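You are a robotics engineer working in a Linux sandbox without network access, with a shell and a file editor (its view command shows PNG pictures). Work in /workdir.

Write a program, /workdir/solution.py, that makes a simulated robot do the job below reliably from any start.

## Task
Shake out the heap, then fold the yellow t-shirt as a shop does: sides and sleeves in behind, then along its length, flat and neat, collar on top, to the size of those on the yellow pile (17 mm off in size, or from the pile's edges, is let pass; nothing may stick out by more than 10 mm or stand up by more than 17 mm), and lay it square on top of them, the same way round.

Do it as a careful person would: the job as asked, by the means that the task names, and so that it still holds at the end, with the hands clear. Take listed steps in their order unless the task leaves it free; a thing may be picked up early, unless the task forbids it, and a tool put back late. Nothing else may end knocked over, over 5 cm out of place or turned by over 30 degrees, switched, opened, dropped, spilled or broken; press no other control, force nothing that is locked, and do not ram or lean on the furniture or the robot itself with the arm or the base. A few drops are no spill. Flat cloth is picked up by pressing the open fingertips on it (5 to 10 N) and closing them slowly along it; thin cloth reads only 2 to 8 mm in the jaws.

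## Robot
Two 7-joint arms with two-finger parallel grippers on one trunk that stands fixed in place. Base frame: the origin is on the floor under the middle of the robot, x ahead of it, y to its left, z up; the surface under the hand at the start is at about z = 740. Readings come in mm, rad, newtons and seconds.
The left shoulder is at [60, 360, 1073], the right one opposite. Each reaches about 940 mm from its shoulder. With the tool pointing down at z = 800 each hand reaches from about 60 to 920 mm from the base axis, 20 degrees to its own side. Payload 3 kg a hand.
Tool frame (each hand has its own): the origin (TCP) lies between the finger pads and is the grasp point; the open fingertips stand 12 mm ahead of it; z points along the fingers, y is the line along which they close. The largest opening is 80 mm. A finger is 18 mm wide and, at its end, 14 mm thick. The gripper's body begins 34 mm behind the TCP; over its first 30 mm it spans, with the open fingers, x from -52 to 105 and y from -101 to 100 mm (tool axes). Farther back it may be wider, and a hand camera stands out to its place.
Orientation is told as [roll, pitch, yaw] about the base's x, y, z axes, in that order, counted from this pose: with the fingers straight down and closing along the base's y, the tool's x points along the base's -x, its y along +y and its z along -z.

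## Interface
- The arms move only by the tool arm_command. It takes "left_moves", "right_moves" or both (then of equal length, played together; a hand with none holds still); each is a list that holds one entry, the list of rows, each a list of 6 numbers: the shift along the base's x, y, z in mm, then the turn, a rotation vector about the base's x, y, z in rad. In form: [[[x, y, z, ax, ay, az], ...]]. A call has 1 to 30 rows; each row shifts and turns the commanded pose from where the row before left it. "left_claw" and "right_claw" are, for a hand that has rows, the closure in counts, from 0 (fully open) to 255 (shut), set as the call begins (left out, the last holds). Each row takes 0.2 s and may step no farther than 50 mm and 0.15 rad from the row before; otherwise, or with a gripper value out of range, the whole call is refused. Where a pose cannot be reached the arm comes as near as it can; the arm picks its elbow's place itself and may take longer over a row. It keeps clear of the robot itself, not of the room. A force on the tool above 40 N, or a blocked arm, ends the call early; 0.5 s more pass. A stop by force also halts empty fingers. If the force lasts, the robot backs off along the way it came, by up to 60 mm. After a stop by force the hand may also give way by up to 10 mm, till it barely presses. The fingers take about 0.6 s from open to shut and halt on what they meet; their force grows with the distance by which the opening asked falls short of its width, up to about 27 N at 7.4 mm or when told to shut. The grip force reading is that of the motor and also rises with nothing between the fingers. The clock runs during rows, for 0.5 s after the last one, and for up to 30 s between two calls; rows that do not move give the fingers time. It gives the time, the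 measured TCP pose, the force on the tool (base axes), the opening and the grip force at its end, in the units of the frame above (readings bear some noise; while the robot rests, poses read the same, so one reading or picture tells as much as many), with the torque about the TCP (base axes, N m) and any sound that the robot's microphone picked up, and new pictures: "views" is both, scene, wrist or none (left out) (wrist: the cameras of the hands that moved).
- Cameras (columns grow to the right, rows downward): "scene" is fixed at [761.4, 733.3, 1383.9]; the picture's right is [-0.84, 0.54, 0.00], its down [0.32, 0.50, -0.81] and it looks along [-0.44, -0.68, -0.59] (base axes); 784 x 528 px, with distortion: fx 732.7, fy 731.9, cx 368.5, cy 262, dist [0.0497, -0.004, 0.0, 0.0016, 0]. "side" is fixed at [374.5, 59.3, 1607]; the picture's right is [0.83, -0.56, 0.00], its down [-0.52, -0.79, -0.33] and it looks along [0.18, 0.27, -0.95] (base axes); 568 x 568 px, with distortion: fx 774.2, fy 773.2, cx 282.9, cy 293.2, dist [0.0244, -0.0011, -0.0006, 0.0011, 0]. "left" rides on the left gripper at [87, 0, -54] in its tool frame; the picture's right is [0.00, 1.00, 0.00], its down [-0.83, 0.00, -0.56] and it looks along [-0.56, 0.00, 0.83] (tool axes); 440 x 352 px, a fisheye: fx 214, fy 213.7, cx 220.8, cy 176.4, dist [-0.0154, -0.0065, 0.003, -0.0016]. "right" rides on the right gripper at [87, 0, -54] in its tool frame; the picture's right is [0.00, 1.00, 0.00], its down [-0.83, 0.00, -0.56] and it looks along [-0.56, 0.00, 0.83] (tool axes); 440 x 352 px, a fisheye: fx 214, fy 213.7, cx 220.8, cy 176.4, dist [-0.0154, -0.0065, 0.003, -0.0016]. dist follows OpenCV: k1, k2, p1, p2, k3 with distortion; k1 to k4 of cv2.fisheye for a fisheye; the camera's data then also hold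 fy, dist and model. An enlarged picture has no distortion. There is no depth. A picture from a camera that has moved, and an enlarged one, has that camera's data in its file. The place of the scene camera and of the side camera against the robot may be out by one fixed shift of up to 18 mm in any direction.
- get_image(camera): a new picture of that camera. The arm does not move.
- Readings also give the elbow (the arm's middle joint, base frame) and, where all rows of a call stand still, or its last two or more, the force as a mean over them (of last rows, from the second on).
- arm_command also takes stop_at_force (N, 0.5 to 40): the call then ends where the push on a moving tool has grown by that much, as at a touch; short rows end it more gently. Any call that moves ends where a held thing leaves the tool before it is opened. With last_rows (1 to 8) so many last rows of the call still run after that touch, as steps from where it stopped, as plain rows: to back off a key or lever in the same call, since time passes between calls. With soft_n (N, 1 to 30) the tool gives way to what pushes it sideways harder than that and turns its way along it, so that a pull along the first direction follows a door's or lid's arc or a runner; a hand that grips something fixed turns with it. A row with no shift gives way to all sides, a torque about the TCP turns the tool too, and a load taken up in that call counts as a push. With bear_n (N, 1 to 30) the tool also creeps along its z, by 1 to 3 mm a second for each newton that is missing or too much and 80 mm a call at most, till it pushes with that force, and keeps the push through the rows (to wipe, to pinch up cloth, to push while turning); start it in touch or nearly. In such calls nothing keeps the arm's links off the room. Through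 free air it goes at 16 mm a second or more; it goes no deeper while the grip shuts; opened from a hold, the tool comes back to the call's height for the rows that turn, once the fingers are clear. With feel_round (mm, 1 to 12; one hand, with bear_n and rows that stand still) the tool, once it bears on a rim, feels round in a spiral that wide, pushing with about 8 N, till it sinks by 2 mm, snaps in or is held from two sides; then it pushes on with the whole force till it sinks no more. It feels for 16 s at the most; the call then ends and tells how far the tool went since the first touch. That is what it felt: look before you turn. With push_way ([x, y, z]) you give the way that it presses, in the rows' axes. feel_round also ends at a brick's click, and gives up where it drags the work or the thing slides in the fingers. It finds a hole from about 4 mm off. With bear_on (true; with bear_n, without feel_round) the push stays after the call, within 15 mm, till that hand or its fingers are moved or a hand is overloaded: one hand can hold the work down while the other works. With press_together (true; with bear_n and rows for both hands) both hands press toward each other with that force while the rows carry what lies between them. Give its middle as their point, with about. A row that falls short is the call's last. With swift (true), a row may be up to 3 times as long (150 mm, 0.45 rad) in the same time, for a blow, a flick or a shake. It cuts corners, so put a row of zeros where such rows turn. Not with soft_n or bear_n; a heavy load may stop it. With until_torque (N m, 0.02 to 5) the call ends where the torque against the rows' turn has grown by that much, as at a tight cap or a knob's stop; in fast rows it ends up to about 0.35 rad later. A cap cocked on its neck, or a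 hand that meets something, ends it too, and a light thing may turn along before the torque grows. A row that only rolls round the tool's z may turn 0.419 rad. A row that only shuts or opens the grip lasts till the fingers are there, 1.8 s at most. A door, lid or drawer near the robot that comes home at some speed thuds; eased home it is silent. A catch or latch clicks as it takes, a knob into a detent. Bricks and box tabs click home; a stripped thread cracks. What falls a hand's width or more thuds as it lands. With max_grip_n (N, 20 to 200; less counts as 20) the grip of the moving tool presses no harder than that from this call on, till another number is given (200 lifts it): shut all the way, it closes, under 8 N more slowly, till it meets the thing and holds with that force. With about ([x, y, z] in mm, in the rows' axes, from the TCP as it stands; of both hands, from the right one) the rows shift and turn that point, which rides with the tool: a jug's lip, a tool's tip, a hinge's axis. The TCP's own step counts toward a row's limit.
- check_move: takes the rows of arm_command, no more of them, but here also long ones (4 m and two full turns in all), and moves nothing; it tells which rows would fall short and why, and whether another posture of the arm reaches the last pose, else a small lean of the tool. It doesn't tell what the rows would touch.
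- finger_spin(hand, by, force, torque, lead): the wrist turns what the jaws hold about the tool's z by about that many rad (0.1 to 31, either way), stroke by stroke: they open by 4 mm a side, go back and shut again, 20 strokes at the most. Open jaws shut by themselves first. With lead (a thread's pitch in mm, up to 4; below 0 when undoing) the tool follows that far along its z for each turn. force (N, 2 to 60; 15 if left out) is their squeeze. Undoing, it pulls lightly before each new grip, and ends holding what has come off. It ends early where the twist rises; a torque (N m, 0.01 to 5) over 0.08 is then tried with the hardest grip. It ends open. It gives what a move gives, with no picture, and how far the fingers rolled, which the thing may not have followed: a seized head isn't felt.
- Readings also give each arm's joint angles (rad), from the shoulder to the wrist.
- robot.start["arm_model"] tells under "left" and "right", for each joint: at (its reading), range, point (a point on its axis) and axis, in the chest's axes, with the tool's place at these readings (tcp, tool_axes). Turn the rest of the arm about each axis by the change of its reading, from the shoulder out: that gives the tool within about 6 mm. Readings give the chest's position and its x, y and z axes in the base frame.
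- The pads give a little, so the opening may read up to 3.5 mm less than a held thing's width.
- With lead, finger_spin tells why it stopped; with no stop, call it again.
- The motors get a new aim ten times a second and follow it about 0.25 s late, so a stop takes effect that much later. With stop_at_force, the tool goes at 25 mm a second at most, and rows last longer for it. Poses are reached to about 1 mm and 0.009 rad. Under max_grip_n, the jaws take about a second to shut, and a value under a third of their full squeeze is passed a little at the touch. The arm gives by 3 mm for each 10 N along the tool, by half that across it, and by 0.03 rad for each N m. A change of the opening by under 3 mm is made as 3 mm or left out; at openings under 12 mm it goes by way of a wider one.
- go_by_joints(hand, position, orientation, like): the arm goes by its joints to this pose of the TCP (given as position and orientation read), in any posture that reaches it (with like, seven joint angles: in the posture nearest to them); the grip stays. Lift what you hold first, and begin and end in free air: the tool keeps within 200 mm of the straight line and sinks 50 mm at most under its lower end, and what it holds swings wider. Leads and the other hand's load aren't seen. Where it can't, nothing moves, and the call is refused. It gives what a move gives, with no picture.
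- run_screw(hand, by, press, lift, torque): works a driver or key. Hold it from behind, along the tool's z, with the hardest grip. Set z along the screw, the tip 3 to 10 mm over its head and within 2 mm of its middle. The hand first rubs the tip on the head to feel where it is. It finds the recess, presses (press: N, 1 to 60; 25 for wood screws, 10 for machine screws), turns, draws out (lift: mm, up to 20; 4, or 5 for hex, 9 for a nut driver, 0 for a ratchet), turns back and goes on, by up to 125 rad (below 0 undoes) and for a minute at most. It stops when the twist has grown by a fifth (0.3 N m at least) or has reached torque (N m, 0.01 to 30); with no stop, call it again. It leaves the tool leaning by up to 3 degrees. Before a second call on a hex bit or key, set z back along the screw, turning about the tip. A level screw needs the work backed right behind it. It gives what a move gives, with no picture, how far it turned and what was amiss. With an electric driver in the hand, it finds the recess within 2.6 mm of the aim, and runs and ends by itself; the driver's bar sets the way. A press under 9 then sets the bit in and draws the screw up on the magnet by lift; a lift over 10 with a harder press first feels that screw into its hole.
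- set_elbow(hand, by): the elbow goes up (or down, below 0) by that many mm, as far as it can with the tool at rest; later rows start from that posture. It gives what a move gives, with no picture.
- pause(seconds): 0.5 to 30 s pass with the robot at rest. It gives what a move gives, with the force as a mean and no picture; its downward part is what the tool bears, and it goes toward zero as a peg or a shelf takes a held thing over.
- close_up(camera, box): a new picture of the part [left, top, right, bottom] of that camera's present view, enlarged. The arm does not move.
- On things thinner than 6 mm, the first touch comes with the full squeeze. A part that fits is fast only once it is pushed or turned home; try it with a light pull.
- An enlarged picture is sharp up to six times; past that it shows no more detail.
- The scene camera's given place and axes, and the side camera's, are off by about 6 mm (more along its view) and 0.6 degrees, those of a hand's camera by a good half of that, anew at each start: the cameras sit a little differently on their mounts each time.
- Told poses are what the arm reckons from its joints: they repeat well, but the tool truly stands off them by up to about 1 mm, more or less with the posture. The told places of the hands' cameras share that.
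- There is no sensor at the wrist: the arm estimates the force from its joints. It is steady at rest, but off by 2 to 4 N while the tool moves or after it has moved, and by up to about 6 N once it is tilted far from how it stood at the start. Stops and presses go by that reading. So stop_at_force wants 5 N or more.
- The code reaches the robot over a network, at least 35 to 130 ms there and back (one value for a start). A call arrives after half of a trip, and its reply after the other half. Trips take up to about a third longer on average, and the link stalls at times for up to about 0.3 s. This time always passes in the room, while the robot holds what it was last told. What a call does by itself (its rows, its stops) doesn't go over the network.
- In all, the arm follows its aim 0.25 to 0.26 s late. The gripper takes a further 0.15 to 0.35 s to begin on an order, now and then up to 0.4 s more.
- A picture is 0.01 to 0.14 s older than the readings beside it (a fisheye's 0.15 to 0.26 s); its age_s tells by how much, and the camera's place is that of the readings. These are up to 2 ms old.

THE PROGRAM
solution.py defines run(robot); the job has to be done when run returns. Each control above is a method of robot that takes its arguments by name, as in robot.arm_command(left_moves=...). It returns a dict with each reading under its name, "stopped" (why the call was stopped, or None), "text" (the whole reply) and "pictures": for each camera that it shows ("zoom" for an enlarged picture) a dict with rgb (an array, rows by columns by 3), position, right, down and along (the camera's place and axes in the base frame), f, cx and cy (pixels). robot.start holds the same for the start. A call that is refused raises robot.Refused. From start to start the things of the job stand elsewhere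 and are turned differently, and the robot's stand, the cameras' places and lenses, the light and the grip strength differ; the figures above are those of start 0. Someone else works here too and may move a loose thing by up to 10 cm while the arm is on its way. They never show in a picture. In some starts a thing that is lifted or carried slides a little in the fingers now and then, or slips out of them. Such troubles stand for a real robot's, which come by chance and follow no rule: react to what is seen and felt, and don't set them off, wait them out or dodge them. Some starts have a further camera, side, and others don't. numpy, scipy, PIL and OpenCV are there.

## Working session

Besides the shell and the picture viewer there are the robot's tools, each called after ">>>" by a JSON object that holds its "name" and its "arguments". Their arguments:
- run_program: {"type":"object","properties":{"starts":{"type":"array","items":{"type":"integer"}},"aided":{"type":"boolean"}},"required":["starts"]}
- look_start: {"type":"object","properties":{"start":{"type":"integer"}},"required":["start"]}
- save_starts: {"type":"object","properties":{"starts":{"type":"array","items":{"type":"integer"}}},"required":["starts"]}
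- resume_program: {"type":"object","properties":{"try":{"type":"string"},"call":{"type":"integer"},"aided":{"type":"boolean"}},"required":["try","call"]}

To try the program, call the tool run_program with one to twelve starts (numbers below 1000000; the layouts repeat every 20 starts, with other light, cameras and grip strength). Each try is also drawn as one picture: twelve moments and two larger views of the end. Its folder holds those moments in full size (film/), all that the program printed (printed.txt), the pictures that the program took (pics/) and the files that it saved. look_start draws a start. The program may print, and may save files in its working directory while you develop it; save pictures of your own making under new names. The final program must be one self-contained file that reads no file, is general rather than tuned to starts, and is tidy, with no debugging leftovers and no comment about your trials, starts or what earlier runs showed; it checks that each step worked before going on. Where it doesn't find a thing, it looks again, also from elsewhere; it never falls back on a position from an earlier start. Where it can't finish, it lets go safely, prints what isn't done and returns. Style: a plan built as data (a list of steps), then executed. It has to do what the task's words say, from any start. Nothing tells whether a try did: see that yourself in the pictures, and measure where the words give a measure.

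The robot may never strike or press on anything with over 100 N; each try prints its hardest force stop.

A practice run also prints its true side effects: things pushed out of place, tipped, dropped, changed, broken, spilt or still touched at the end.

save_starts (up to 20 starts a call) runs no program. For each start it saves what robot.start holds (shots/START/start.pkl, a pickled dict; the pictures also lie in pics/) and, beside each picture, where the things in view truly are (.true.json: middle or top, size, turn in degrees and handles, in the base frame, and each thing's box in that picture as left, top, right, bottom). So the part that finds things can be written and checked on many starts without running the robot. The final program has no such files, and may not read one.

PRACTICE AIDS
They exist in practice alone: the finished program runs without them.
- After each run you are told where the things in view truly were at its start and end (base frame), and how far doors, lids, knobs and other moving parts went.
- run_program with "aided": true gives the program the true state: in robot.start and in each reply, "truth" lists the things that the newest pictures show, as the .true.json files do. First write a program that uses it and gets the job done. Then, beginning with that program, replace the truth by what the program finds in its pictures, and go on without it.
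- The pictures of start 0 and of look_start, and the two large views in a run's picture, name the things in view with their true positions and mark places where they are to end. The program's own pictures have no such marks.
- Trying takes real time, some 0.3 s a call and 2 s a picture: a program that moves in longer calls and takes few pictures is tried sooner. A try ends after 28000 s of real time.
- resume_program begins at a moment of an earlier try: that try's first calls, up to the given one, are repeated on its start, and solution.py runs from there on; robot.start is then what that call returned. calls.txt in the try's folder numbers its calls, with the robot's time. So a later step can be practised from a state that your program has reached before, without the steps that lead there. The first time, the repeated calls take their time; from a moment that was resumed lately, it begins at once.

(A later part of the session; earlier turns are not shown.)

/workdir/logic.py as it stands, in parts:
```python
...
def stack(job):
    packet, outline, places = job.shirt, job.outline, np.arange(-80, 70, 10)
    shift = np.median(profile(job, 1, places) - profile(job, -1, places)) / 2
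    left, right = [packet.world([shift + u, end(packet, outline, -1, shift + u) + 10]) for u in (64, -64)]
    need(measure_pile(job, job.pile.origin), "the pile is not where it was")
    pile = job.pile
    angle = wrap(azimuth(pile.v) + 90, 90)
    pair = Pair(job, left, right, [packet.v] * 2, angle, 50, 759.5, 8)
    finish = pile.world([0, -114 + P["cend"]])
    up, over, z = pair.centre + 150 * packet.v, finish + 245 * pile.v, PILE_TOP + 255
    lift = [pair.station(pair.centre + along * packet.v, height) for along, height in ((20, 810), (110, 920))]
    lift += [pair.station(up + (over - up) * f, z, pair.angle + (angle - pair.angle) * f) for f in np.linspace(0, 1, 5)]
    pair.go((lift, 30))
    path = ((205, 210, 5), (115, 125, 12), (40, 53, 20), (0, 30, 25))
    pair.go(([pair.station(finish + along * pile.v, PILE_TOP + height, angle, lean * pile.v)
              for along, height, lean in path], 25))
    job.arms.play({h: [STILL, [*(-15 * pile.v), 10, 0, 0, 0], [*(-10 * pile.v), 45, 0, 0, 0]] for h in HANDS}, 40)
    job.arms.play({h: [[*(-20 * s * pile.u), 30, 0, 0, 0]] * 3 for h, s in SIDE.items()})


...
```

```bash
cd /workdir && cat params.py harness.py build.sh lg.sh; nproc; free -g
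```

```text
# lay: du,dv,slant,opening,creep,more
LA=(13,15,0,42,14,22); LC=(24,12,90,42,0,6); LD=(16,16,45,46,10,16)
P=dict(stitch=0.07,neck=0.05,moves=8,attempts=1,wall=2700,trueface=False,lay=LC,pat=False,
       w=42,peak=0.85,tout=20,hv=38,hd=10,hhalf=85,parts='hs',sd=10,shalf=(101,93),bhalf=92,len=232,ld=(11,15),lz=756,cend=21)
VARIANTS={13:dict(lay=LA),14:dict(lay=LC,sd=2,pat=True),15:dict(lay=LD,parts='hbs'),16:dict(lay=LA,sd=2),17:dict(lay=LC,parts='hbs',pat=True),18:dict(lay=LD,pat=True),
 19:dict(lay=LA,parts='hbs'),7:dict(lay=LC),2:dict(lay=LD,sd=2),4:dict(lay=LC,sd=2,hv=55),9:dict(lay=LC,parts='hbs'),0:dict(lay=LA,hv=55,pat=True)}


# ---------------- dev harness
import time, pickle, builtins, os, traceback
LOG=open('log.txt','w')
def print(*a,**k): builtins.print(*a,file=LOG,flush=True)
np.set_printoptions(precision=1,suppress=True,linewidth=220)
class Stop(Exception): pass
class Spy:
    def __init__(s,r): s.r=r; s.Refused=r.Refused; s.start=r.start; s.n=0; s.tr=None; s.k=0; s.all=None; s.t=0; s.pile=None; s.t0=time.time()
    def __getattr__(s,name):
        def f(**k):
            s.n+=1
            t0=time.time()
            if t0-s.t0>P['wall']: raise Stop()
            try: r=getattr(s.r,name)(**k)
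            except s.r.Refused as e: print('REFUSED',name,str(e)[:200]); raise
            if name=='go_by_joints' and (r['stopped'] or np.abs(np.subtract(r[k['hand']+'_joint angles'],k['like'])).max()>.3): print(f" [{s.n} {time.time()-t0:.0f}s] t={r['t']:.1f} joints",k['hand'],np.round(r[k['hand']+'_position']),'elbow',np.round(r[k['hand']+'_elbow']),'dq',np.abs(np.subtract(r[k['hand']+'_joint angles'],k['like'])).max().round(2),r['stopped'] or '')
            if name=='arm_command':
                s.t=r['t']; why=(r.get('stopped') or '')[:90]
                if 'out of reach' in r['text']: i=r['text'].index('out of reach'); why+=r['text'][max(0,i-12):i+170].split('right_pos')[0].split('left joints')[0].replace('\n',' ').replace('approached as far as the arm can','')
                print(f" [{s.n} {time.time()-t0:.0f}s] t={r['t']:.1f} {why}",*[f"|{h[0]} {np.round(r[h+'_position']).astype(int)} F{np.round(r[h+'_wrist_force']).astype(int)} o{r[h+'_opening']}" for h in HANDS if h+'_moves' in k])
            if r.get('truth'):
                tr=r['truth']; s.all=tr if isinstance(tr,list) else tr.get('things',[])
                for o in s.all:
                    if o['name']=='yellow t-shirt': s.tr=o
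                    elif o['name'].startswith('folded') and o['centre'][2]>765: s.pile=o
            return r
        return f
def keep(job,name):
    spy=job.robot; spy.k+=1; job.snap=f'snap_{spy.k:02d}{name}.pkl'; save(job)
    print('SNAP',spy.k,name,'call',spy.n,f'wall {time.time()-spy.t0:.0f}',{k:spy.tr[k] for k in('lies_open','top_z')} if spy.tr else '')
def save(job):
    v=job.view; spy=job.robot
    pickle.dump(dict(pic=v.pictures[0],zoom=v.pictures[min(1,len(v.pictures)-1)],pics=v.pictures,truth=spy.tr,all=spy.all,pile=job.pile and (job.pile.origin,job.pile.v),shirt=job.shirt and (job.shirt.origin,job.shirt.v)),open(job.snap,'wb'))
import sys
_see=Job.see_shirt
def see(job,*a,**k):
    _see(job,*a,**k); keep(job,{'shake_out':'u','fold_side':'side','fold_length':'packet','strip_look':'side'}.get(sys._getframe(1).f_code.co_name,'x'))
Job.see_shirt=see
_measure=measure_pile
def measure_pile(job,g,turned=False):
    r=_measure(job,g,turned); keep(job,'pile'); o=job.robot.pile
    if o and r: T=Frame(o['centre'][:2],heading(o['yaw']+90)); print('pile error',T.local(job.pile.origin),round(wrap(azimuth(job.pile.v)-azimuth(T.v)),1))
    return r
_face=face_up
def face_up(job,shirt):
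    r=_face(job,shirt); save(job); tr=job.robot.tr
    collar=Frame(shirt.world([0,end(shirt,job.outline,1,0)-433]),shirt.v)
    t=None if not tr else area(np.array(tr['own_corners'])[:,:2])>0
    print('FACE',r,round(neckline(job.view,collar),3),'truth',t)
    return t if P['trueface'] and t is not None else r
def stereo(job,frame,name,r=170,z=1060,plane=790):
    out=outward('left',frame.origin); views=[]
    for s in (1,-1):
        job.look(frame.origin+s*55*left_of(out),z); job.enlarge([frame.origin+r*heading(a) for a in range(0,360,45)],plane); views.append(job.view.pictures)
    spy=job.robot; spy.k+=1
    pickle.dump(dict(views=views,frame=(frame.origin,frame.v),truth=spy.tr,pile=spy.pile),open(f'st_{spy.k:02d}{name}.pkl','wb')); print('STEREO',name,'top',spy.tr and spy.tr['top_z'])
_inspect=inspect
def inspect2(job):
    try: _inspect(job)
    finally:
        keep(job,'end'); tr=job.robot.tr; o=job.robot.pile
        if o and tr: T=Frame(o['centre'][:2],heading(o['yaw']+90)); print('TRUE END corners',T.local(np.array(tr['corners'])[:,:2]).round().tolist(),'neck',T.local(tr['neck'][:2]),'top',tr['top_z'],'mid z',tr['centre'][2])
    stereo(job,job.pile,'end')
def pat_end(job):
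    job.arms.travel('left',pose('left',(450,450),1050,0))
    pat(job,'right',job.pile,[(40,-80),(-40,-80),(-40,-25),(40,-25),(40,25),(-40,25)],PILE_TOP+26)
def strip_look(job):
    F=Frame(job.shirt.world([0,300]),job.shirt.v); v,o=job.view,job.outline
    stereo(job,F,'strip',150,1030,755)
    if P['pat']:
        pat(job,'left',job.shirt,[(12,270),(-12,295),(12,320)],TABLE+23); stereo(job,F,'strippat',150,1030,755)
        job.see_shirt(job.shirt.world([0,220]),1130)
    else: job.view,job.outline=v,o
PLAN=PLAN[:4]+[('look',strip_look,())]+PLAN[4:-1]+[('check',inspect2,()),('pat',pat_end,()),('check',inspect2,())]
IDS=[[478.4,481.2,1015.0],[380.4,504.5,1054.4],[396.8,441.5,1034.5],[383.2,418.0,1055.2],[432.9,525.1,1068.5],[500.9,483.6,1000.0],[390.8,352.8,1098.5],[346.7,403.2,1095.1],[397.4,376.5,1102.4],[427.1,444.0,1027.7],[363.1,454.4,1009.9],[396.5,518.4,1022.3],[469.6,471.9,1074.5],[404.1,536.6,1022.6],[370.7,370.4,1071.3],[306.7,412.5,1090.4],[394.0,468.6,1019.7],[417.2,501.7,1096.4],[398.8,448.4,1001.5],[397.8,463.5,1026.0]]
_run=run
def run(robot):
    if 'arm_model' not in robot.start: robot.start['arm_model']=pickle.load(open('/workdir/shots/0/start.pkl','rb'))['arm_model']
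    if P.get('exp'):
        print('clock',time.time())
        try: experiment(Job(Spy(robot)))
        except Exception: print(traceback.format_exc())
        print('clock',time.time()); return
    n=int(np.argmin(np.linalg.norm(np.array(IDS)-robot.start['left_position'],axis=1)))
    P.update(VARIANTS.get(n,{})); print('layout',n,VARIANTS.get(n,{}))
    try: _run(Spy(robot))
    except Stop: print('WALL')
    except Exception: print(traceback.format_exc())
cat core.py logic.py harness.py expt.py params.py > solution.py
for d in $(ls -d runs/$1_start* | sort -V); do echo "=== $d"; grep -E "$2" $d/log.txt | sed 's/np.float64//g;s/array//g' | cut -c1-${3:-190}; done
2
               total        used        free      shared  buff/cache   available
Mem:               3           0           3           0           0           3
Swap:              0           0           0
```

```bash
cd /workdir && sed -i 's/finish + 245 \* pile.v, PILE_TOP + 255/finish + 228 * pile.v, PILE_TOP + 250/' logic.py && sh build.sh && python3 mock.py | tail -5
```

```text
 [152 0s] t=238.4  |l [ 450  450 1050] F[0 0 0] o80 |r [588  -3 880] F[0 0 0] o80
final [-108.4 -143. ] [82.3 96.7]
SNAP 14 end call 156 wall 6 {'lies_open': 0.24, 'top_z': 824.0}
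STEREO end top 824.0
```

>>> {"name": "run_program", "arguments": {"starts": [13,14,15,16,17,18,19,7,2,4,9,0], "aided": true}}

```text
start 13: the program ran to its end; ended at 305 s after 172 calls; force stops 0; side effects: none; picture: runs/022_start13/film.png
truly, at the start (base frame, mm): yellow t-shirt middle [597.0, 287.0, 767.0], its own corners (two of the hem, then the upper outer ends) [[601.0, 297.0, 741.0], [557.0, 258.0, 741.0], [525.0, 233.0, 742.0], [669.0, 345.0, 741.0]], the middle of its top edge [490.0, 279.0, 743.0], 25% lying open; folded yellow t-shirt middle [648.0, -12.0, 771.0], turned -102.0 degrees; folded yellow t-shirt middle [658.0, -13.0, 750.0], turned -105.0 degrees
truly, at the end (base frame, mm): yellow t-shirt middle [635.0, -8.0, 795.0], its own corners (two of the hem, then the upper outer ends) [[720.0, 52.0, 783.0], [698.0, -99.0, 787.0], [646.0, -25.0, 786.0], [646.0, 21.0, 796.0]], the middle of its top edge [747.0, -43.0, 783.0], 29% lying open; folded yellow t-shirt middle [648.0, -12.0, 771.0], turned -102.0 degrees; folded yellow t-shirt middle [658.0, -13.0, 750.0], turned -105.0 degrees

start 14: the program ran to its end; ended at 321 s after 190 calls; force stops 0; side effects: none; picture: runs/022_start14/film.png
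truly, at the start (base frame, mm): yellow t-shirt middle [575.0, 288.0, 767.0], its own corners (two of the hem, then the upper outer ends) [[565.0, 293.0, 741.0], [599.0, 245.0, 741.0], [621.0, 212.0, 742.0], [523.0, 365.0, 741.0]], the middle of its top edge [573.0, 181.0, 743.0], 24% lying open; folded yellow t-shirt middle [633.0, -37.0, 771.0], turned -83.0 degrees; folded yellow t-shirt middle [644.0, -27.0, 750.0], turned -86.0 degrees
truly, at the end (base frame, mm): yellow t-shirt middle [622.0, -40.0, 795.0], its own corners (two of the hem, then the upper outer ends) [[697.0, 11.0, 787.0], [717.0, -67.0, 789.0], [653.0, -87.0, 792.0], [618.0, -18.0, 786.0]], the middle of its top edge [744.0, -28.0, 783.0], 28% lying open; folded yellow t-shirt middle [633.0, -37.0, 771.0], turned -83.0 degrees; folded yellow t-shirt middle [644.0, -27.0, 750.0], turned -86.0 degrees

start 15: the program ran to its end; ended at 264 s after 114 calls; force stops 0; side effects: none; picture: runs/022_start15/film.png
truly, at the start (base frame, mm): yellow t-shirt middle [584.0, 286.0, 768.0], its own corners (two of the hem, then the upper outer ends) [[569.0, 350.0, 742.0], [507.0, 282.0, 742.0], [498.0, 242.0, 741.0], [634.0, 364.0, 741.0]], the middle of its top edge [614.0, 188.0, 742.0], 20% lying open; folded yellow t-shirt middle [687.0, -15.0, 771.0], turned -78.0 degrees; folded yellow t-shirt middle [698.0, -3.0, 750.0], turned -81.0 degrees
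truly, at the end (base frame, mm): yellow t-shirt middle [528.0, 399.0, 748.0], its own corners (two of the hem, then the upper outer ends) [[322.0, 561.0, 742.0], [315.0, 244.0, 750.0], [624.0, 168.0, 758.0], [653.0, 523.0, 753.0]], the middle of its top edge [677.0, 398.0, 745.0], 78% lying open; folded yellow t-shirt middle [687.0, -15.0, 771.0], turned -78.0 degrees; folded yellow t-shirt middle [698.0, -3.0, 750.0], turned -81.0 degrees

start 16: the program ran to its end; ended at 372 s after 197 calls; force stops 0; side effects: none; picture: runs/022_start16/film.png
truly, at the start (base frame, mm): yellow t-shirt middle [579.0, 266.0, 768.0], its own corners (two of the hem, then the upper outer ends) [[551.0, 207.0, 742.0], [642.0, 221.0, 742.0], [674.0, 247.0, 741.0], [491.0, 235.0, 741.0]], the middle of its top edge [616.0, 361.0, 742.0], 20% lying open; folded yellow t-shirt middle [583.0, -14.0, 771.0], turned -114.0 degrees; folded yellow t-shirt middle [592.0, -10.0, 750.0], turned -117.0 degrees
truly, at the end (base frame, mm): yellow t-shirt middle [566.0, 8.0, 791.0], its own corners (two of the hem, then the upper outer ends) [[680.0, 69.0, 742.0], [632.0, -57.0, 790.0], [563.0, -52.0, 790.0], [565.0, -25.0, 802.0]], the middle of its top edge [680.0, -20.0, 783.0], 30% lying open; folded yellow t-shirt middle [583.0, -14.0, 771.0], turned -114.0 degrees; folded yellow t-shirt middle [592.0, -10.0, 750.0], turned -117.0 degrees

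start 17: the program ran to its end; ended at 266 s after 114 calls; force stops 0; side effects: none; picture: runs/022_start17/film.png
truly, at the start (base frame, mm): yellow t-shirt middle [576.0, 269.0, 768.0], its own corners (two of the hem, then the upper outer ends) [[527.0, 225.0, 742.0], [616.0, 203.0, 742.0], [655.0, 214.0, 741.0], [483.0, 275.0, 741.0]], the middle of its top edge [648.0, 342.0, 742.0], 20% lying open; folded yellow t-shirt middle [654.0, -49.0, 771.0], turned -77.0 degrees; folded yellow t-shirt middle [665.0, -37.0, 750.0], turned -80.0 degrees
truly, at the end (base frame, mm): yellow t-shirt middle [517.0, 443.0, 757.0], its own corners (two of the hem, then the upper outer ends) [[583.0, 375.0, 742.0], [509.0, 481.0, 745.0], [592.0, 458.0, 742.0], [397.0, 256.0, 741.0]], the middle of its top edge [604.0, 374.0, 742.0], 35% lying open; folded yellow t-shirt middle [654.0, -49.0, 771.0], turned -77.0 degrees; folded yellow t-shirt middle [665.0, -37.0, 750.0], turned -80.0 degrees

start 18: the program ran to its end; ended at 334 s after 190 calls; force stops 0; side effects: none; picture: runs/022_start18/film.png
truly, at the start (base frame, mm): yellow t-shirt middle [579.0, 291.0, 767.0], its own corners (two of the hem, then the upper outer ends) [[572.0, 299.0, 741.0], [589.0, 243.0, 741.0], [599.0, 204.0, 742.0], [555.0, 380.0, 741.0]], the middle of its top edge [543.0, 190.0, 743.0], 24% lying open; folded yellow t-shirt middle [691.0, -46.0, 771.0], turned -95.0 degrees; folded yellow t-shirt middle [701.0, -48.0, 750.0], turned -98.0 degrees
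truly, at the end (base frame, mm): yellow t-shirt middle [674.0, -42.0, 795.0], its own corners (two of the hem, then the upper outer ends) [[773.0, -1.0, 797.0], [755.0, -101.0, 786.0], [708.0, -68.0, 791.0], [680.0, -16.0, 793.0]], the middle of its top edge [786.0, -44.0, 784.0], 27% lying open; folded yellow t-shirt middle [690.0, -46.0, 771.0], turned -95.0 degrees; folded yellow t-shirt middle [700.0, -48.0, 750.0], turned -98.0 degrees

start 19: the program ran to its end; ended at 247 s after 115 calls; force stops 0; side effects: none; picture: runs/022_start19/film.png
truly, at the start (base frame, mm): yellow t-shirt middle [594.0, 269.0, 768.0], its own corners (two of the hem, then the upper outer ends) [[654.0, 242.0, 742.0], [638.0, 333.0, 742.0], [612.0, 364.0, 741.0], [626.0, 182.0, 741.0]], the middle of its top edge [499.0, 305.0, 742.0], 20% lying open; folded yellow t-shirt middle [593.0, -8.0, 771.0], turned -74.0 degrees; folded yellow t-shirt middle [603.0, 4.0, 750.0], turned -76.0 degrees
truly, at the end (base frame, mm): yellow t-shirt middle [466.0, 449.0, 751.0], its own corners (two of the hem, then the upper outer ends) [[290.0, 253.0, 745.0], [522.0, 324.0, 742.0], [525.0, 675.0, 752.0], [527.0, 435.0, 741.0]], the middle of its top edge [577.0, 538.0, 746.0], 42% lying open; folded yellow t-shirt middle [593.0, -8.0, 771.0], turned -74.0 degrees; folded yellow t-shirt middle [603.0, 4.0, 750.0], turned -76.0 degrees

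start 7: the program ran to its end; ended at 243 s after 124 calls; force stops 0; side effects: none; picture: runs/022_start7/film.png
truly, at the start (base frame, mm): yellow t-shirt middle [575.0, 272.0, 768.0], its own corners (two of the hem, then the upper outer ends) [[513.0, 249.0, 742.0], [589.0, 197.0, 742.0], [629.0, 193.0, 741.0], [490.0, 312.0, 741.0]], the middle of its top edge [667.0, 315.0, 742.0], 20% lying open; folded yellow t-shirt middle [689.0, -18.0, 771.0], turned -100.0 degrees; folded yellow t-shirt middle [699.0, -21.0, 750.0], turned -103.0 degrees
truly, at the end (base frame, mm): yellow t-shirt middle [505.0, 348.0, 746.0], its own corners (two of the hem, then the upper outer ends) [[767.0, 401.0, 742.0], [563.0, 196.0, 741.0], [377.0, 219.0, 751.0], [480.0, 604.0, 743.0]], the middle of its top edge [332.0, 394.0, 742.0], 81% lying open

start 2: the program ran to its end; ended at 225 s after 118 calls; force stops 1, the hardest at 40 N; side effects: none; picture: runs/022_start2/film.png
truly, at the start (base frame, mm): yellow t-shirt middle [601.0, 281.0, 767.0], its own corners (two of the hem, then the upper outer ends) [[608.0, 289.0, 741.0], [552.0, 271.0, 741.0], [514.0, 259.0, 742.0], [689.0, 308.0, 741.0]], the middle of its top edge [499.0, 314.0, 743.0], 24% lying open; folded yellow t-shirt middle [620.0, 41.0, 771.0], turned -99.0 degrees; folded yellow t-shirt middle [630.0, 37.0, 750.0], turned -101.0 degrees
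truly, at the end (base frame, mm): yellow t-shirt middle [516.0, 390.0, 749.0], its own corners (two of the hem, then the upper outer ends) [[706.0, 308.0, 755.0], [681.0, 293.0, 762.0], [434.0, 399.0, 778.0], [464.0, 438.0, 756.0]], the middle of its top edge [341.0, 485.0, 742.0], 51% lying open; folded yellow t-shirt middle [620.0, 37.0, 771.0], turned -98.0 degrees; folded yellow t-shirt middle [630.0, 34.0, 750.0], turned -100.0 degrees

start 4: the program ran to its end; ended at 286 s after 115 calls; force stops 0; side effects: none; picture: runs/022_start4/film.png
truly, at the start (base frame, mm): yellow t-shirt middle [586.0, 258.0, 767.0], its own corners (two of the hem, then the upper outer ends) [[592.0, 249.0, 741.0], [590.0, 308.0, 741.0], [590.0, 348.0, 742.0], [587.0, 166.0, 741.0]], the middle of its top edge [647.0, 347.0, 743.0], 24% lying open; folded yellow t-shirt middle [569.0, -55.0, 771.0], turned -77.0 degrees; folded yellow t-shirt middle [579.0, -43.0, 750.0], turned -79.0 degrees
truly, at the end (base frame, mm): yellow t-shirt middle [558.0, 407.0, 749.0], its own corners (two of the hem, then the upper outer ends) [[424.0, 403.0, 742.0], [601.0, 177.0, 747.0], [418.0, 251.0, 744.0], [632.0, 608.0, 762.0]], the middle of its top edge [462.0, 506.0, 742.0], 54% lying open; folded yellow t-shirt middle [569.0, -55.0, 771.0], turned -77.0 degrees; folded yellow t-shirt middle [579.0, -43.0, 750.0], turned -79.0 degrees

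start 9: the program ran to its end; ended at 285 s after 116 calls; force stops 0; side effects: none; picture: runs/022_start9/film.png
truly, at the start (base frame, mm): yellow t-shirt middle [583.0, 286.0, 768.0], its own corners (two of the hem, then the upper outer ends) [[567.0, 349.0, 742.0], [507.0, 280.0, 742.0], [499.0, 240.0, 741.0], [632.0, 365.0, 741.0]], the middle of its top edge [616.0, 189.0, 742.0], 20% lying open; folded yellow t-shirt middle [607.0, -16.0, 771.0], turned -64.0 degrees; folded yellow t-shirt middle [614.0, -10.0, 750.0], turned -66.0 degrees
truly, at the end (base frame, mm): yellow t-shirt middle [504.0, 394.0, 745.0], its own corners (two of the hem, then the upper outer ends) [[767.0, 419.0, 743.0], [611.0, 146.0, 753.0], [352.0, 256.0, 741.0], [541.0, 589.0, 741.0]], the middle of its top edge [338.0, 498.0, 742.0], 90% lying open; folded yellow t-shirt middle [607.0, -16.0, 771.0], turned -64.0 degrees; folded yellow t-shirt middle [614.0, -10.0, 750.0], turned -66.0 degrees

start 0: the program ran to its end; ended at 323 s after 190 calls; force stops 0; side effects: none; picture: runs/022_start0/film.png
truly, at the start (base frame, mm): yellow t-shirt middle [595.0, 261.0, 767.0], its own corners (two of the hem, then the upper outer ends) [[605.0, 256.0, 741.0], [572.0, 305.0, 741.0], [550.0, 339.0, 742.0], [645.0, 184.0, 741.0]], the middle of its top edge [599.0, 369.0, 743.0], 25% lying open; folded yellow t-shirt middle [695.0, 14.0, 771.0], turned -60.0 degrees
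truly, at the end (base frame, mm): yellow t-shirt middle [678.0, 8.0, 795.0], its own corners (two of the hem, then the upper outer ends) [[732.0, 121.0, 792.0], [786.0, 20.0, 785.0], [709.0, -25.0, 794.0], [633.0, 42.0, 795.0]], the middle of its top edge [777.0, 61.0, 783.0], 28% lying open; folded yellow t-shirt middle [695.0, 14.0, 771.0], turned -60.0 degrees; folded yellow t-shirt middle [701.0, 18.0, 750.0], turned -62.0 degrees
```

```bash
cd /workdir && sh lg.sh 022 'layout|MOVE|Trying|Could|FACE|flat\?|Not done|WALL|Trace|mount|pile error' 150
```

```text
=== runs/022_start0
layout 0 {'lay': (13, 15, 0, 42, 14, 22), 'hv': 55, 'pat': True}
pile error [ 2.4 -0.8] 1.4
pile error [1.6 8.1] 0.4
mount [4.  1.8 0.8]
MOVE hang [689.1 156.9] area 0.26
MOVE spread [465.7 698.3] [421.6 298.7] area 0.33
MOVE trail_hem [648.3 634.5] [434.8 197.9] area 0.59
flat? [710.6 273.6] 151 0.73 0.73
MOVE lay_flat [766.9 414.5] [623.3 160.8] area 0.85
flat? [694.4 263. ] 148 0.9 1.0
FACE False 0.014 truth False
pile error [-1.2  1.4] 0.7
=== runs/022_start2
layout 2 {'lay': (16, 16, 45, 46, 10, 16), 'sd': 2}
pile error [5.1 7.2] 0.2
pile error [-1.6  2.1] 0.4
mount [ 2.2 -3.4 -1. ]
MOVE hang [719.4 344.9] area 0.24
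MOVE spread [532.6 644.1] [432.8 225.8] area 0.37
MOVE trail_hem [629.4 688.5] [364.  296.2] area 0.62
MOVE lay_flat [714.3 459. ] [602.8 211.6] area 0.72
flat? [705.4 291.1] 153 0.85 0.99
FACE False 0.015 truth False
Could not fold the shirt along its length: a hand could not get to the cloth.
Not done: fold the shirt along its length; lay it on the pile, collar on top; check; pat; check
=== runs/022_start4
layout 4 {'lay': (24, 12, 90, 42, 0, 6), 'sd': 2, 'hv': 55}
pile error [-5.9  3.1] -0.5
pile error [0.3 3.5] -0.6
mount [-1.8  2.4  0.7]
MOVE hang [609.  131.8] area 0.24
MOVE spread [495.3 628.3] [455.7 223.7] area 0.33
MOVE trail_hem [628.6 614.5] [356.1 301.9] area 0.53
MOVE lay_flat [723.8 476.9] [595.8 243.3] area 0.65
flat? [697.4 265.5] 149 0.73 0.83
MOVE trail_hem [550.1 591.9] [309.5 279.5] area 0.89
MOVE lay_flat [717.8 442.5] [625.6 195. ] area 0.76
flat? [690.7 269.6] 151 0.72 0.82
MOVE hang [517.7 600.5] area 0.89
MOVE spread [524.  606.4] [440.5 181.7] area 0.43
Could not shake the shirt out and lay it face down: the shirt did not come to lie flat.
Not done: shake the shirt out and lay it face down; fold in the first side and sleeve; fold in the second side and sleeve; look; fold the shirt along 
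=== runs/022_start7
layout 7 {'lay': (24, 12, 90, 42, 0, 6)}
pile error [-0.3  2.7] -0.4
pile error [-1.1  3.8] -0.0
mount [0.6 0.3 0.2]
MOVE hang [695.6 305.3] area 0.2
MOVE spread [528.3 612.3] [448.2 213.6] area 0.32
MOVE hang [361.9 270.5] area 0.47
MOVE spread [534.9 606.4] [503.  217.6] area 0.27
flat? [499.4 547. ] -85 0.7 0.77
MOVE trail_hem [283.9 198.5] [646.5 180.1] area 0.84
Trying again: a hand could not get over the cloth
flat? [499.2 546.8] -85 0.69 0.77
MOVE trail_hem [283.9 198.5] [646.5 186.5] area 0.84
Trying again: a hand could not get over the cloth
flat? [499.2 546.8] -85 0.69 0.77
MOVE trail_hem [283.9 198.5] [644.5 157.3] area 0.84
Trying again: the fingers closed on nothing
flat? [509.6 539.1] -88 0.62 0.71
MOVE trail_hem [285.9 194.5] [646.5 159.8] area 0.83
Could not shake the shirt out and lay it face down: the shirt did not come to lie flat.
Not done: shake the shirt out and lay it face down; fold in the first side and sleeve; fold in the second side and sleeve; look; fold the shirt along 
=== runs/022_start9
layout 9 {'lay': (24, 12, 90, 42, 0, 6), 'parts': 'hbs'}
pile error [-0.4  2.2] 0.3
pile error [1.8 6.9] 0.2
mount [1.5 2.  0.7]
MOVE hang [605.1 157.6] area 0.21
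MOVE spread [539.1 662.9] [462.5 251.7] area 0.37
MOVE spread [587.  600.5] [409.8 279.9] area 0.53
flat? [510.9 173.7] 88 0.62 0.7
MOVE lay_flat [605.  189.1] [381.6 194.1] area 0.83
flat? [695.8 285.3] 151 0.8 0.87
FACE True 0.077 truth True
MOVE hang [362.5 236.7] area 0.93
MOVE spread [533.7 645.5] [472.9 211.5] area 0.42
MOVE trail_hem [587.6 650.5] [343.9 302.5] area 0.65
flat? [701.  268.4] 142 0.73 0.73
MOVE lay_flat [772.2 385. ] [605.8 166.1] area 0.89
Could not shake the shirt out and lay it face down: the shirt did not come to lie flat.
Not done: shake the shirt out and lay it face down; fold in the first side and sleeve; fold in the second side and sleeve; look; fold the shirt along 
=== runs/022_start13
layout 13 {'lay': (13, 15, 0, 42, 14, 22)}
pile error [1.7 1.1] -0.5
pile error [3.  6.7] -0.1
mount [0.4 2.6 1.1]
MOVE hang [684.8 387.5] area 0.25
MOVE spread [526.4 604.3] [452.1 150. ] area 0.36
MOVE trail_hem [638.4 639.3] [313.9 286.5] area 0.65
MOVE lay_flat [739.2 441.2] [611.7 179.8] area 0.76
flat? [694.1 268.4] 149 0.97 1.0
FACE False 0.019 truth False
pile error [3.5 3.3] -0.6
=== runs/022_start14
layout 14 {'lay': (24, 12, 90, 42, 0, 6), 'sd': 2, 'pat': True}
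pile error [5.5 3.8] -0.1
pile error [-2.1  1.2] -0.2
mount [ 2.  -3.3 -1.3]
MOVE hang [479.4 382.8] area 0.24
MOVE spread [516.7 602.5] [552.  135.6] area 0.37
MOVE trail_hem [649.9 606.1] [606.4 121.5] area 0.7
MOVE lay_flat [710.6 447.6] [593.  212.6] area 0.73
flat? [704.5 266.6] 150 0.86 1.0
FACE False 0.018 truth False
pile error [-0.   2.4] 0.3
=== runs/022_start15
layout 15 {'lay': (16, 16, 45, 46, 10, 16), 'parts': 'hbs'}
pile error [-0.3  4.4] -0.4
pile error [-0.2  4.6] -0.4
mount [0.  0.1 0. ]
MOVE hang [601.1 160. ] area 0.2
MOVE spread [524.3 638.5] [507.6 243.7] area 0.34
MOVE hang [446.4 516.5] area 0.44
MOVE spread [509.6 598.5] [522.1 193.5] area 0.26
MOVE trail_hem [624.6 626.5] [301.9 308.5] area 0.71
MOVE lay_flat [731.3 425.6] [601.5 171.8] area 0.76
flat? [709.3 268.5] 149 0.92 0.99
FACE True 0.166 truth True
MOVE hang [318.5 282.7] area 0.93
MOVE spread [556.6 624.5] [449.2 261.6] area 0.34
Could not shake the shirt out and lay it face down: the shirt did not come to lie flat.
Not done: shake the shirt out and lay it face down; fold in the first side and sleeve; fold in the second side and sleeve; look; fold the shirt along 
=== runs/022_start16
layout 16 {'lay': (13, 15, 0, 42, 14, 22), 'sd': 2}
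pile error [4.5 3.4] -0.1
pile error [-5.5  4.3] -0.4
mount [ 5.  -0.6 -0.2]
MOVE hang [640.4 373.6] area 0.19
MOVE spread [515.5 630.3] [458.6 185.7] area 0.35
MOVE hang [413.  440.7] area 0.41
MOVE spread [508.7 616.5] [507.  212.9] area 0.32
MOVE trail_hem [617.3 574.5] [319.9 299.5] area 0.62
flat? [703.2 262.9] 146 0.72 0.76
MOVE lay_flat [764.6 394.2] [610.7 159.3] area 0.88
flat? [691.2 262.4] 148 0.85 0.97
FACE False 0.019 truth False
pile error [-1.3  2.5] -0.3
=== runs/022_start17
layout 17 {'lay': (24, 12, 90, 42, 0, 6), 'parts': 'hbs', 'pat': True}
pile error [2.2 1.4] -0.1
pile error [-3.8  9.3] -0.4
mount [4.9 0.4 0.2]
MOVE hang [678.  344.8] area 0.2
MOVE spread [527.8 614.4] [466.5 180.7] area 0.38
MOVE trail_hem [630.2 618.5] [429.1 271.1] area 0.51
MOVE trail_hem [504.5 618.8] [540.5 345.8] area 0.45
MOVE hang [479.5 178.9] area 0.41
MOVE spread [495.2 636.6] [479.  225.5] area 0.33
MOVE trail_hem [632.5 356.9] [328.1 189.5] area 0.67
MOVE hang [468.5 592.5] area 0.45
Could not shake the shirt out and lay it face down: the shirt did not come to lie flat.
Not done: shake the shirt out and lay it face down; fold in the first side and sleeve; fold in the second side and sleeve; look; fold the shirt along 
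=== runs/022_start18
layout 18 {'lay': (16, 16, 45, 46, 10, 16), 'pat': True}
pile error [-9.7  4. ] 0.2
pile error [3.8 5.9] 0.2
mount [-5.6  3.5  1.6]
MOVE hang [519.6 415.7] area 0.24
MOVE spread [524.  612.5] [572.3 175.9] area 0.37
MOVE trail_hem [624.1 638.1] [310.8 269.6] area 0.69
MOVE lay_flat [723.1 438.7] [613.3 187. ] area 0.73
flat? [707.7 258.6] 150 0.95 1.0
FACE False 0.018 truth False
pile error [-2.5  5.2] 0.2
=== runs/022_start19
layout 19 {'lay': (13, 15, 0, 42, 14, 22), 'parts': 'hbs'}
pile error [3.4 9.3] 0.6
pile error [-1.3  0.5] 0.8
mount [-1.9 -4.4 -1.5]
MOVE hang [487.2 330.6] area 0.21
MOVE spread [521.5 630.3] [507.3 195.5] area 0.35
MOVE trail_hem [647.7 607.2] [448.8 248.8] area 0.54
Trying again: the cloth slipped out of a hand
MOVE hang [476.1 631.9] area 0.24
MOVE spread [528.4 628.5] [499.3 175.7] area 0.32
Trying again: the fingers closed on nothing
MOVE spread [530.3 630.5] [501.  177.6] area 0.31
MOVE trail_hem [476.1 581.3] [626.4 135.5] area 0.52
Trying again: the fingers closed on nothing
MOVE trail_hem [475.4 580.1] [630.8 134.9] area 0.52
Could not shake the shirt out and lay it face down: the shirt did not come to lie flat.
Not done: shake the shirt out and lay it face down; fold in the first side and sleeve; fold in the second side and sleeve; look; fold the shirt along 
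```

```bash
cd /workdir && sh lg.sh 022 'layout|^fold|prof|packet|final|TRUE|STEREO' 230 | grep -v '^layout' | awk '/===/{h=$0;next}{if(h){print h;h=""};print}'
```

```text
=== runs/022_start0
fold 1 h 153 51 half 85
prof [ 78  79  80  92 112 130 186 189 183 157 118] [154 161 164 166 166 169 170 194 203 201 176] moved [ -7.2  -5.3   6.1 424.5]
fold 1 s 179 280 half 101
prof [ 78  79  80  83  90  98  99  98 100  97  93] [153 161 164 166 167 168 170 194 204 201 173] moved [ -0.9  -0.6   0.  429.4]
fold -1 h 153 55 half 86
prof [ 82  81  80  83  89  96  98  98 100  98  94] [ 86  86  92  97 101 104 145 171 183 171 140] moved [ 16.6  -1.7  -6.5 427.7]
fold -1 s 172 305 half 88
prof [83 83 81 82 88 96 98 98 99 98 93] [ 85  86  92  97 101 104 104 100  97  91  89] moved [ -3.   -3.1   0.8 426.9]
STEREO strip top 787.0
STEREO strippat top 787.0
SNAP 15 packet call 141 wall 1193 {'lies_open': 0.27, 'top_z': 786.0}
packet in strip frame [-103.6  226.8] [100.2 451.3] crease 211 collar 443
packet [203.8 224.6] [([100.5,  99.5,  98.6,  98.1,  96.7,  94.2,  89.9,  82. ]), ([103.3,  98.7,  97.7,  96. ,  94.6,  91.9,  90.4,  85.7])]
final [-106.1 -121.3] [102.1 104.1]
TRUE END corners [[-95.0, -101.0], [94.0, -106.0], [81.0, 94.0], [-87.0, 85.0]] neck [ 0.8 95.4] top 821.0 mid z 798.0
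STEREO end top 821.0
final [-105.5 -124.2] [102.8 105. ]
TRUE END corners [[-98.0, -103.0], [95.0, -108.0], [81.0, 95.0], [-89.0, 85.0]] neck [ 0.3 94.5] top 813.0 mid z 795.0
STEREO end top 813.0
=== runs/022_start2
fold 1 h 145 40 half 85
prof [ 75  77  82 107 123 138 202 204 190 151 106] [149 159 157 158 159 159 160 183 199 185 148] moved [ -2.5  -3.2   0.5 426.8]
fold 1 s 202 280 half 101
prof [74 75 77 82 86 90 88 88 88 86 82] [150 159 158 159 159 160 160 183 199 184 148] moved [  0.6   0.5  -0.7 430.5]
fold -1 h 149 42 half 87
prof [75 76 77 81 87 89 88 88 89 87 83] [ 76  78  82  87  92 106 136 182 179 160 126] moved [  9.5  -4.4  -6.2 425.3]
fold -1 s 180 281 half 95
prof [75 75 75 81 87 91 90 89 89 86 83] [78 81 86 91 96 98 96 94 93 91 91] moved [  1.2   0.4   7.8 430.4]
STEREO strip top 785.0
=== runs/022_start13
fold 1 h 147 35 half 85
prof [ 69  74  88 107 122 133 178 197 189 155 113] [149 153 157 159 162 165 167 199 207 196 167] moved [ -7.2  -5.7   5.  424.2]
fold 1 s 187 280 half 101
prof [69 73 79 85 89 88 84 84 85 86 86] [149 153 157 159 163 165 167 199 206 195 162] moved [  0.3   0.   -0.2 430. ]
fold -1 h 143 40 half 87
prof [71 73 77 82 87 87 85 85 87 86 87] [ 85  89  97 103 115 128 173 199 196 179 145] moved [ 18.4  -3.   -8.6 426.2]
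fold -1 s 190 290 half 97
prof [71 74 76 81 87 88 87 87 88 86 86] [85 89 94 96 96 97 98 97 97 96 93] moved [  1.2  -0.4   4.2 429.6]
STEREO strip top 776.0
SNAP 13 packet call 123 wall 1192 {'lies_open': 0.26, 'top_z': 785.0}
packet in strip frame [-98.8 218.9] [100.8 437.6] crease 205 collar 437
packet [199.6 218.7] [([ 98.7, 101.1,  98.4,  94.1,  92.5,  89.7,  91.7,  83.5]), ([97.9, 96.6, 94.8, 91.5, 89.9, 89. , 87.2, 84.4])]
final [-113.  -115.1] [102.3 106.6]
TRUE END corners [[92.0, -99.0], [89.0, 103.0], [-88.0, 87.0], [-91.0, -102.0]] neck [ 8.4 99.9] top 826.0 mid z 799.0
STEREO end top 826.0
final [-112.1 -117.8] [101.2 108.6]
TRUE END corners [[92.0, -104.0], [90.0, 104.0], [-87.0, 89.0], [-96.0, -103.0]] neck [  9.7 103.3] top 819.0 mid z 795.0
STEREO end top 819.0
=== runs/022_start14
fold 1 h 150 42 half 85
prof [ 76  76  75  92 113 131 197 200 182 133  88] [157 158 160 161 162 163 163 193 199 189 148] moved [ -3.4  -2.1   3.  427.9]
fold 1 s 198 280 half 101
prof [77 77 77 78 86 91 93 94 92 87 82] [157 158 159 161 162 162 163 193 198 188 148] moved [  0.8  -0.    0.1 430. ]
fold -1 h 148 43 half 89
prof [79 78 75 76 83 90 93 93 93 88 84] [ 79  81  83  85  99 111 150 170 174 159 122] moved [ 11.4  -1.   -6.3 428.6]
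fold -1 s 171 305 half 93
prof [79 78 75 76 83 90 93 94 93 89 83] [80 82 84 85 87 87 86 84 82 80 85] moved [  1.3  -0.7   0.9 429.3]
STEREO strip top 780.0
STEREO strippat top 777.0
SNAP 15 packet call 141 wall 1306 {'lies_open': 0.26, 'top_z': 779.0}
packet in strip frame [-93.3 211.7] [103.2 424.2] crease 195 collar 427
packet [196.5 212.6] [([ 97.9, 102.4, 101. ,  91.4,  89.7,  85.8,  81.6,  77.4]), ([90.7, 89.8, 89. , 87.9, 88.6, 90.6, 92.8, 93.2])]
final [ -98.  -114.3] [101.9 105.8]
TRUE END corners [[-98.0, -94.0], [88.0, -101.0], [100.0, 97.0], [-65.0, 103.0]] neck [  3.4 109.4] top 820.0 mid z 797.0
STEREO end top 820.0
final [ -98.3 -117. ] [101.  106.1]
TRUE END corners [[-98.0, -100.0], [89.0, -102.0], [101.0, 95.0], [-66.0, 106.0]] neck [  4.6 111.3] top 813.0 mid z 795.0
STEREO end top 813.0
=== runs/022_start16
fold 1 h 148 40 half 85
prof [ 70  73  78  96 113 129 199 233 195 155 110] [139 146 150 153 157 160 163 198 196 173 139] moved [ -7.5  -4.4   1.6 425.5]
fold 1 s 231 280 half 101
prof [70 73 78 85 93 94 93 93 92 92 91] [140 145 150 154 157 160 163 197 195 172 137] moved [  2.   -0.2   1.9 429.8]
fold -1 h 135 39 half 87
prof [72 73 78 83 91 94 94 94 93 92 91] [ 75  81  85  92 100 106 158 168 170 158 126] moved [  9.6  -1.8  -5.6 428. ]
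fold -1 s 170 288 half 92
prof [73 74 78 83 92 94 94 94 93 92 90] [76 80 86 89 92 93 93 94 94 96 91] moved [  0.5  -2.3   0.8 427.7]
STEREO strip top 787.0
SNAP 15 packet call 148 wall 1682 {'lies_open': 0.27, 'top_z': 786.0}
packet in strip frame [-95.9 214.4] [105.7 428.2] crease 196 collar 428
packet [201.6 213.9] [([100.6, 104.5, 102. ,  94. ,  92.5,  90.9,  88.5,  87. ]), ([95.1, 96.8, 93.3, 93.7, 93.7, 93.4, 91. , 89.2])]
final [-110.5 -129. ] [ 97.7 103.4]
TRUE END corners [[91.0, -96.0], [62.0, 100.0], [-117.0, 65.0], [-106.0, -118.0]] neck [-32.2  89.6] top 822.0 mid z 794.0
STEREO end top 822.0
final [-112.5 -129. ] [ 95.8 104.9]
TRUE END corners [[92.0, -97.0], [61.0, 102.0], [-111.0, 75.0], [-101.0, -128.0]] neck [-34.   91.1] top 812.0 mid z 791.0
STEREO end top 812.0
=== runs/022_start18
fold 1 h 148 42 half 85
prof [ 77  79  85  94 112 132 202 201 198 161 119] [150 161 160 159 159 161 161 174 195 193 161] moved [ -4.5  -3.1   2.7 426.8]
fold 1 s 191 280 half 101
prof [ 77  79  87  95 100 102 102  97  96  94  92] [151 161 160 159 160 161 162 174 196 193 163] moved [ -0.   -1.1   0.6 428.9]
fold -1 h 151 46 half 82
prof [ 78  81  87  94  99 100 100  97  97  95  92] [ 70  72  77  82  91 105 123 176 183 164 133] moved [ 16.8  -0.2  -6.6 429.2]
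fold -1 s 173 305 half 89
prof [ 78  81  87  95  99 101 101  97  96  96  92] [71 73 79 84 89 89 91 91 89 88 85] moved [  0.8  -1.9  -0.1 428.1]
STEREO strip top 783.0
STEREO strippat top 777.0
SNAP 15 packet call 141 wall 1363 {'lies_open': 0.26, 'top_z': 783.0}
packet in strip frame [-96.8 222.7] [ 97.9 447.5] crease 206 collar 438
packet [194.8 224.8] [([96.3, 97.5, 93.5, 93.1, 91.6, 88.8, 85.4, 82.4]), ([96.1, 96.2, 93.1, 91.8, 91.6, 90.7, 87.6, 85.9])]
final [-103.7 -116.5] [100.1 102.2]
TRUE END corners [[87.0, -103.0], [69.0, 99.0], [-98.0, 83.0], [-93.0, -95.0]] neck [-11.8  89.3] top 822.0 mid z 798.0
STEREO end top 822.0
final [-103.8 -118.2] [ 98.2 104.4]
TRUE END corners [[88.0, -104.0], [71.0, 101.0], [-97.0, 84.0], [-87.0, -110.0]] neck [-10.4  95.5] top 814.0 mid z 795.0
STEREO end top 814.0
```

```bash
cd /workdir && M=shirt python3 sn.py 022 6 1.0 'packet|end' 13,14,16,18,0 0 300 0 300; cat sn.py
```

```text
(900, 1800, 3)
import cv2,numpy as np,sys,glob,os,pickle,re
exec(open('core.py').read())
# sn.py RUN COLS SCALE pattern [starts] [x0 x1 y0 y1]; COLS 0 = a row per start
def mkview(ps):
    v=View(ps[0],np.zeros(3))
    for p in ps[1:]: v.add(p)
    return v
def tile(f,a,s):
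    d=pickle.load(open(f,'rb')); v=mkview(d.get('pics',[d['pic'],d['zoom']])); t=d['truth']; z=745; F=None
    if 'end' in f or 'pile' in f:
        o=[o for o in d['all'] or [] if o['name'].startswith('folded') and o['centre'][2]>765]; z=794 if 'end' in f else 774
        F=Frame(o[0]['centre'][:2],heading(o[0]['yaw']+90)) if o else Frame(*d['pile'])
    elif MODE=='shirt' and d.get('shirt'):
        F=Frame(*d['shirt']); F=Frame(F.world([0,220 if 'side' in f or 'u.' in f else 320]),F.v); z=745 if 'packet' not in f else 752
    if F is None: F=Frame(((a[0]+a[1])/2,(a[2]+a[3])/2),(1,0))
    H,W=(a[1]-a[0])/2,(a[3]-a[2])/2
    uv=np.stack(np.meshgrid(np.arange(-W,W,s),np.arange(H,-H,-s)),-1); im=v.colours(F.world(uv),z).astype('u1')[:,:,::-1].copy()
    px=lambda q:((np.array(q)*[1,-1]+[W,H])/s).astype(int)
    if 'end' in f or 'pile' in f: cv2.polylines(im,[px(mirrored([[94.5,-114.5],[94.5,114.5]]))],True,(255,0,0),1)
    elif MODE=='shirt':
        for u in(-92,92): cv2.line(im,px([u,-H]),px([u,H]),(255,0,0),1)
    if t:
        for i,p in enumerate(t['own_corners']+[t['neck']]):
            q=px(F.local(p[:2])); cv2.circle(im,q,2,(0,0,255),-1); cv2.putText(im,'hHsSn'[i],(q[0]+4,q[1]),0,0.5,(255,255,255),1)
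    cv2.putText(im,f[5:-4].replace('_start',' s').replace('snap_','')+(' %d'%t['top_z'] if t else ''),(3,12),0,0.45,(255,255,255),1)
    return im
MODE=os.environ.get('M','')
runs=sorted(glob.glob('runs/'+sys.argv[1]+'*'),key=lambda r:(r[5:8],len(r),r)); c=int(sys.argv[2]); s=float(sys.argv[3]); pat=sys.argv[4]
if len(sys.argv)>5 and sys.argv[5]!='all': runs=[r for k in sys.argv[5].split(',') for r in runs if r.endswith('start'+k)]
a=[float(x) for x in sys.argv[6:]] or [230,850,80,760]
rows=[[tile(f,a,s) for f in sorted(glob.glob(r+'/snap_*.pkl')) if re.search(r'_\d+('+pat+r')\.pkl',f)] for r in runs]; rows=[r for r in rows if r]
if c: T=sum(rows,[]); rows=[T[i:i+c] for i in range(0,len(T),c)]
n=max(map(len,rows)); im=np.vstack([np.hstack(r+[r[0]*0]*(n-len(r))) for r in rows]); print(im.shape); cv2.imwrite(os.environ.get('O','tmp/m.png'),im)
```

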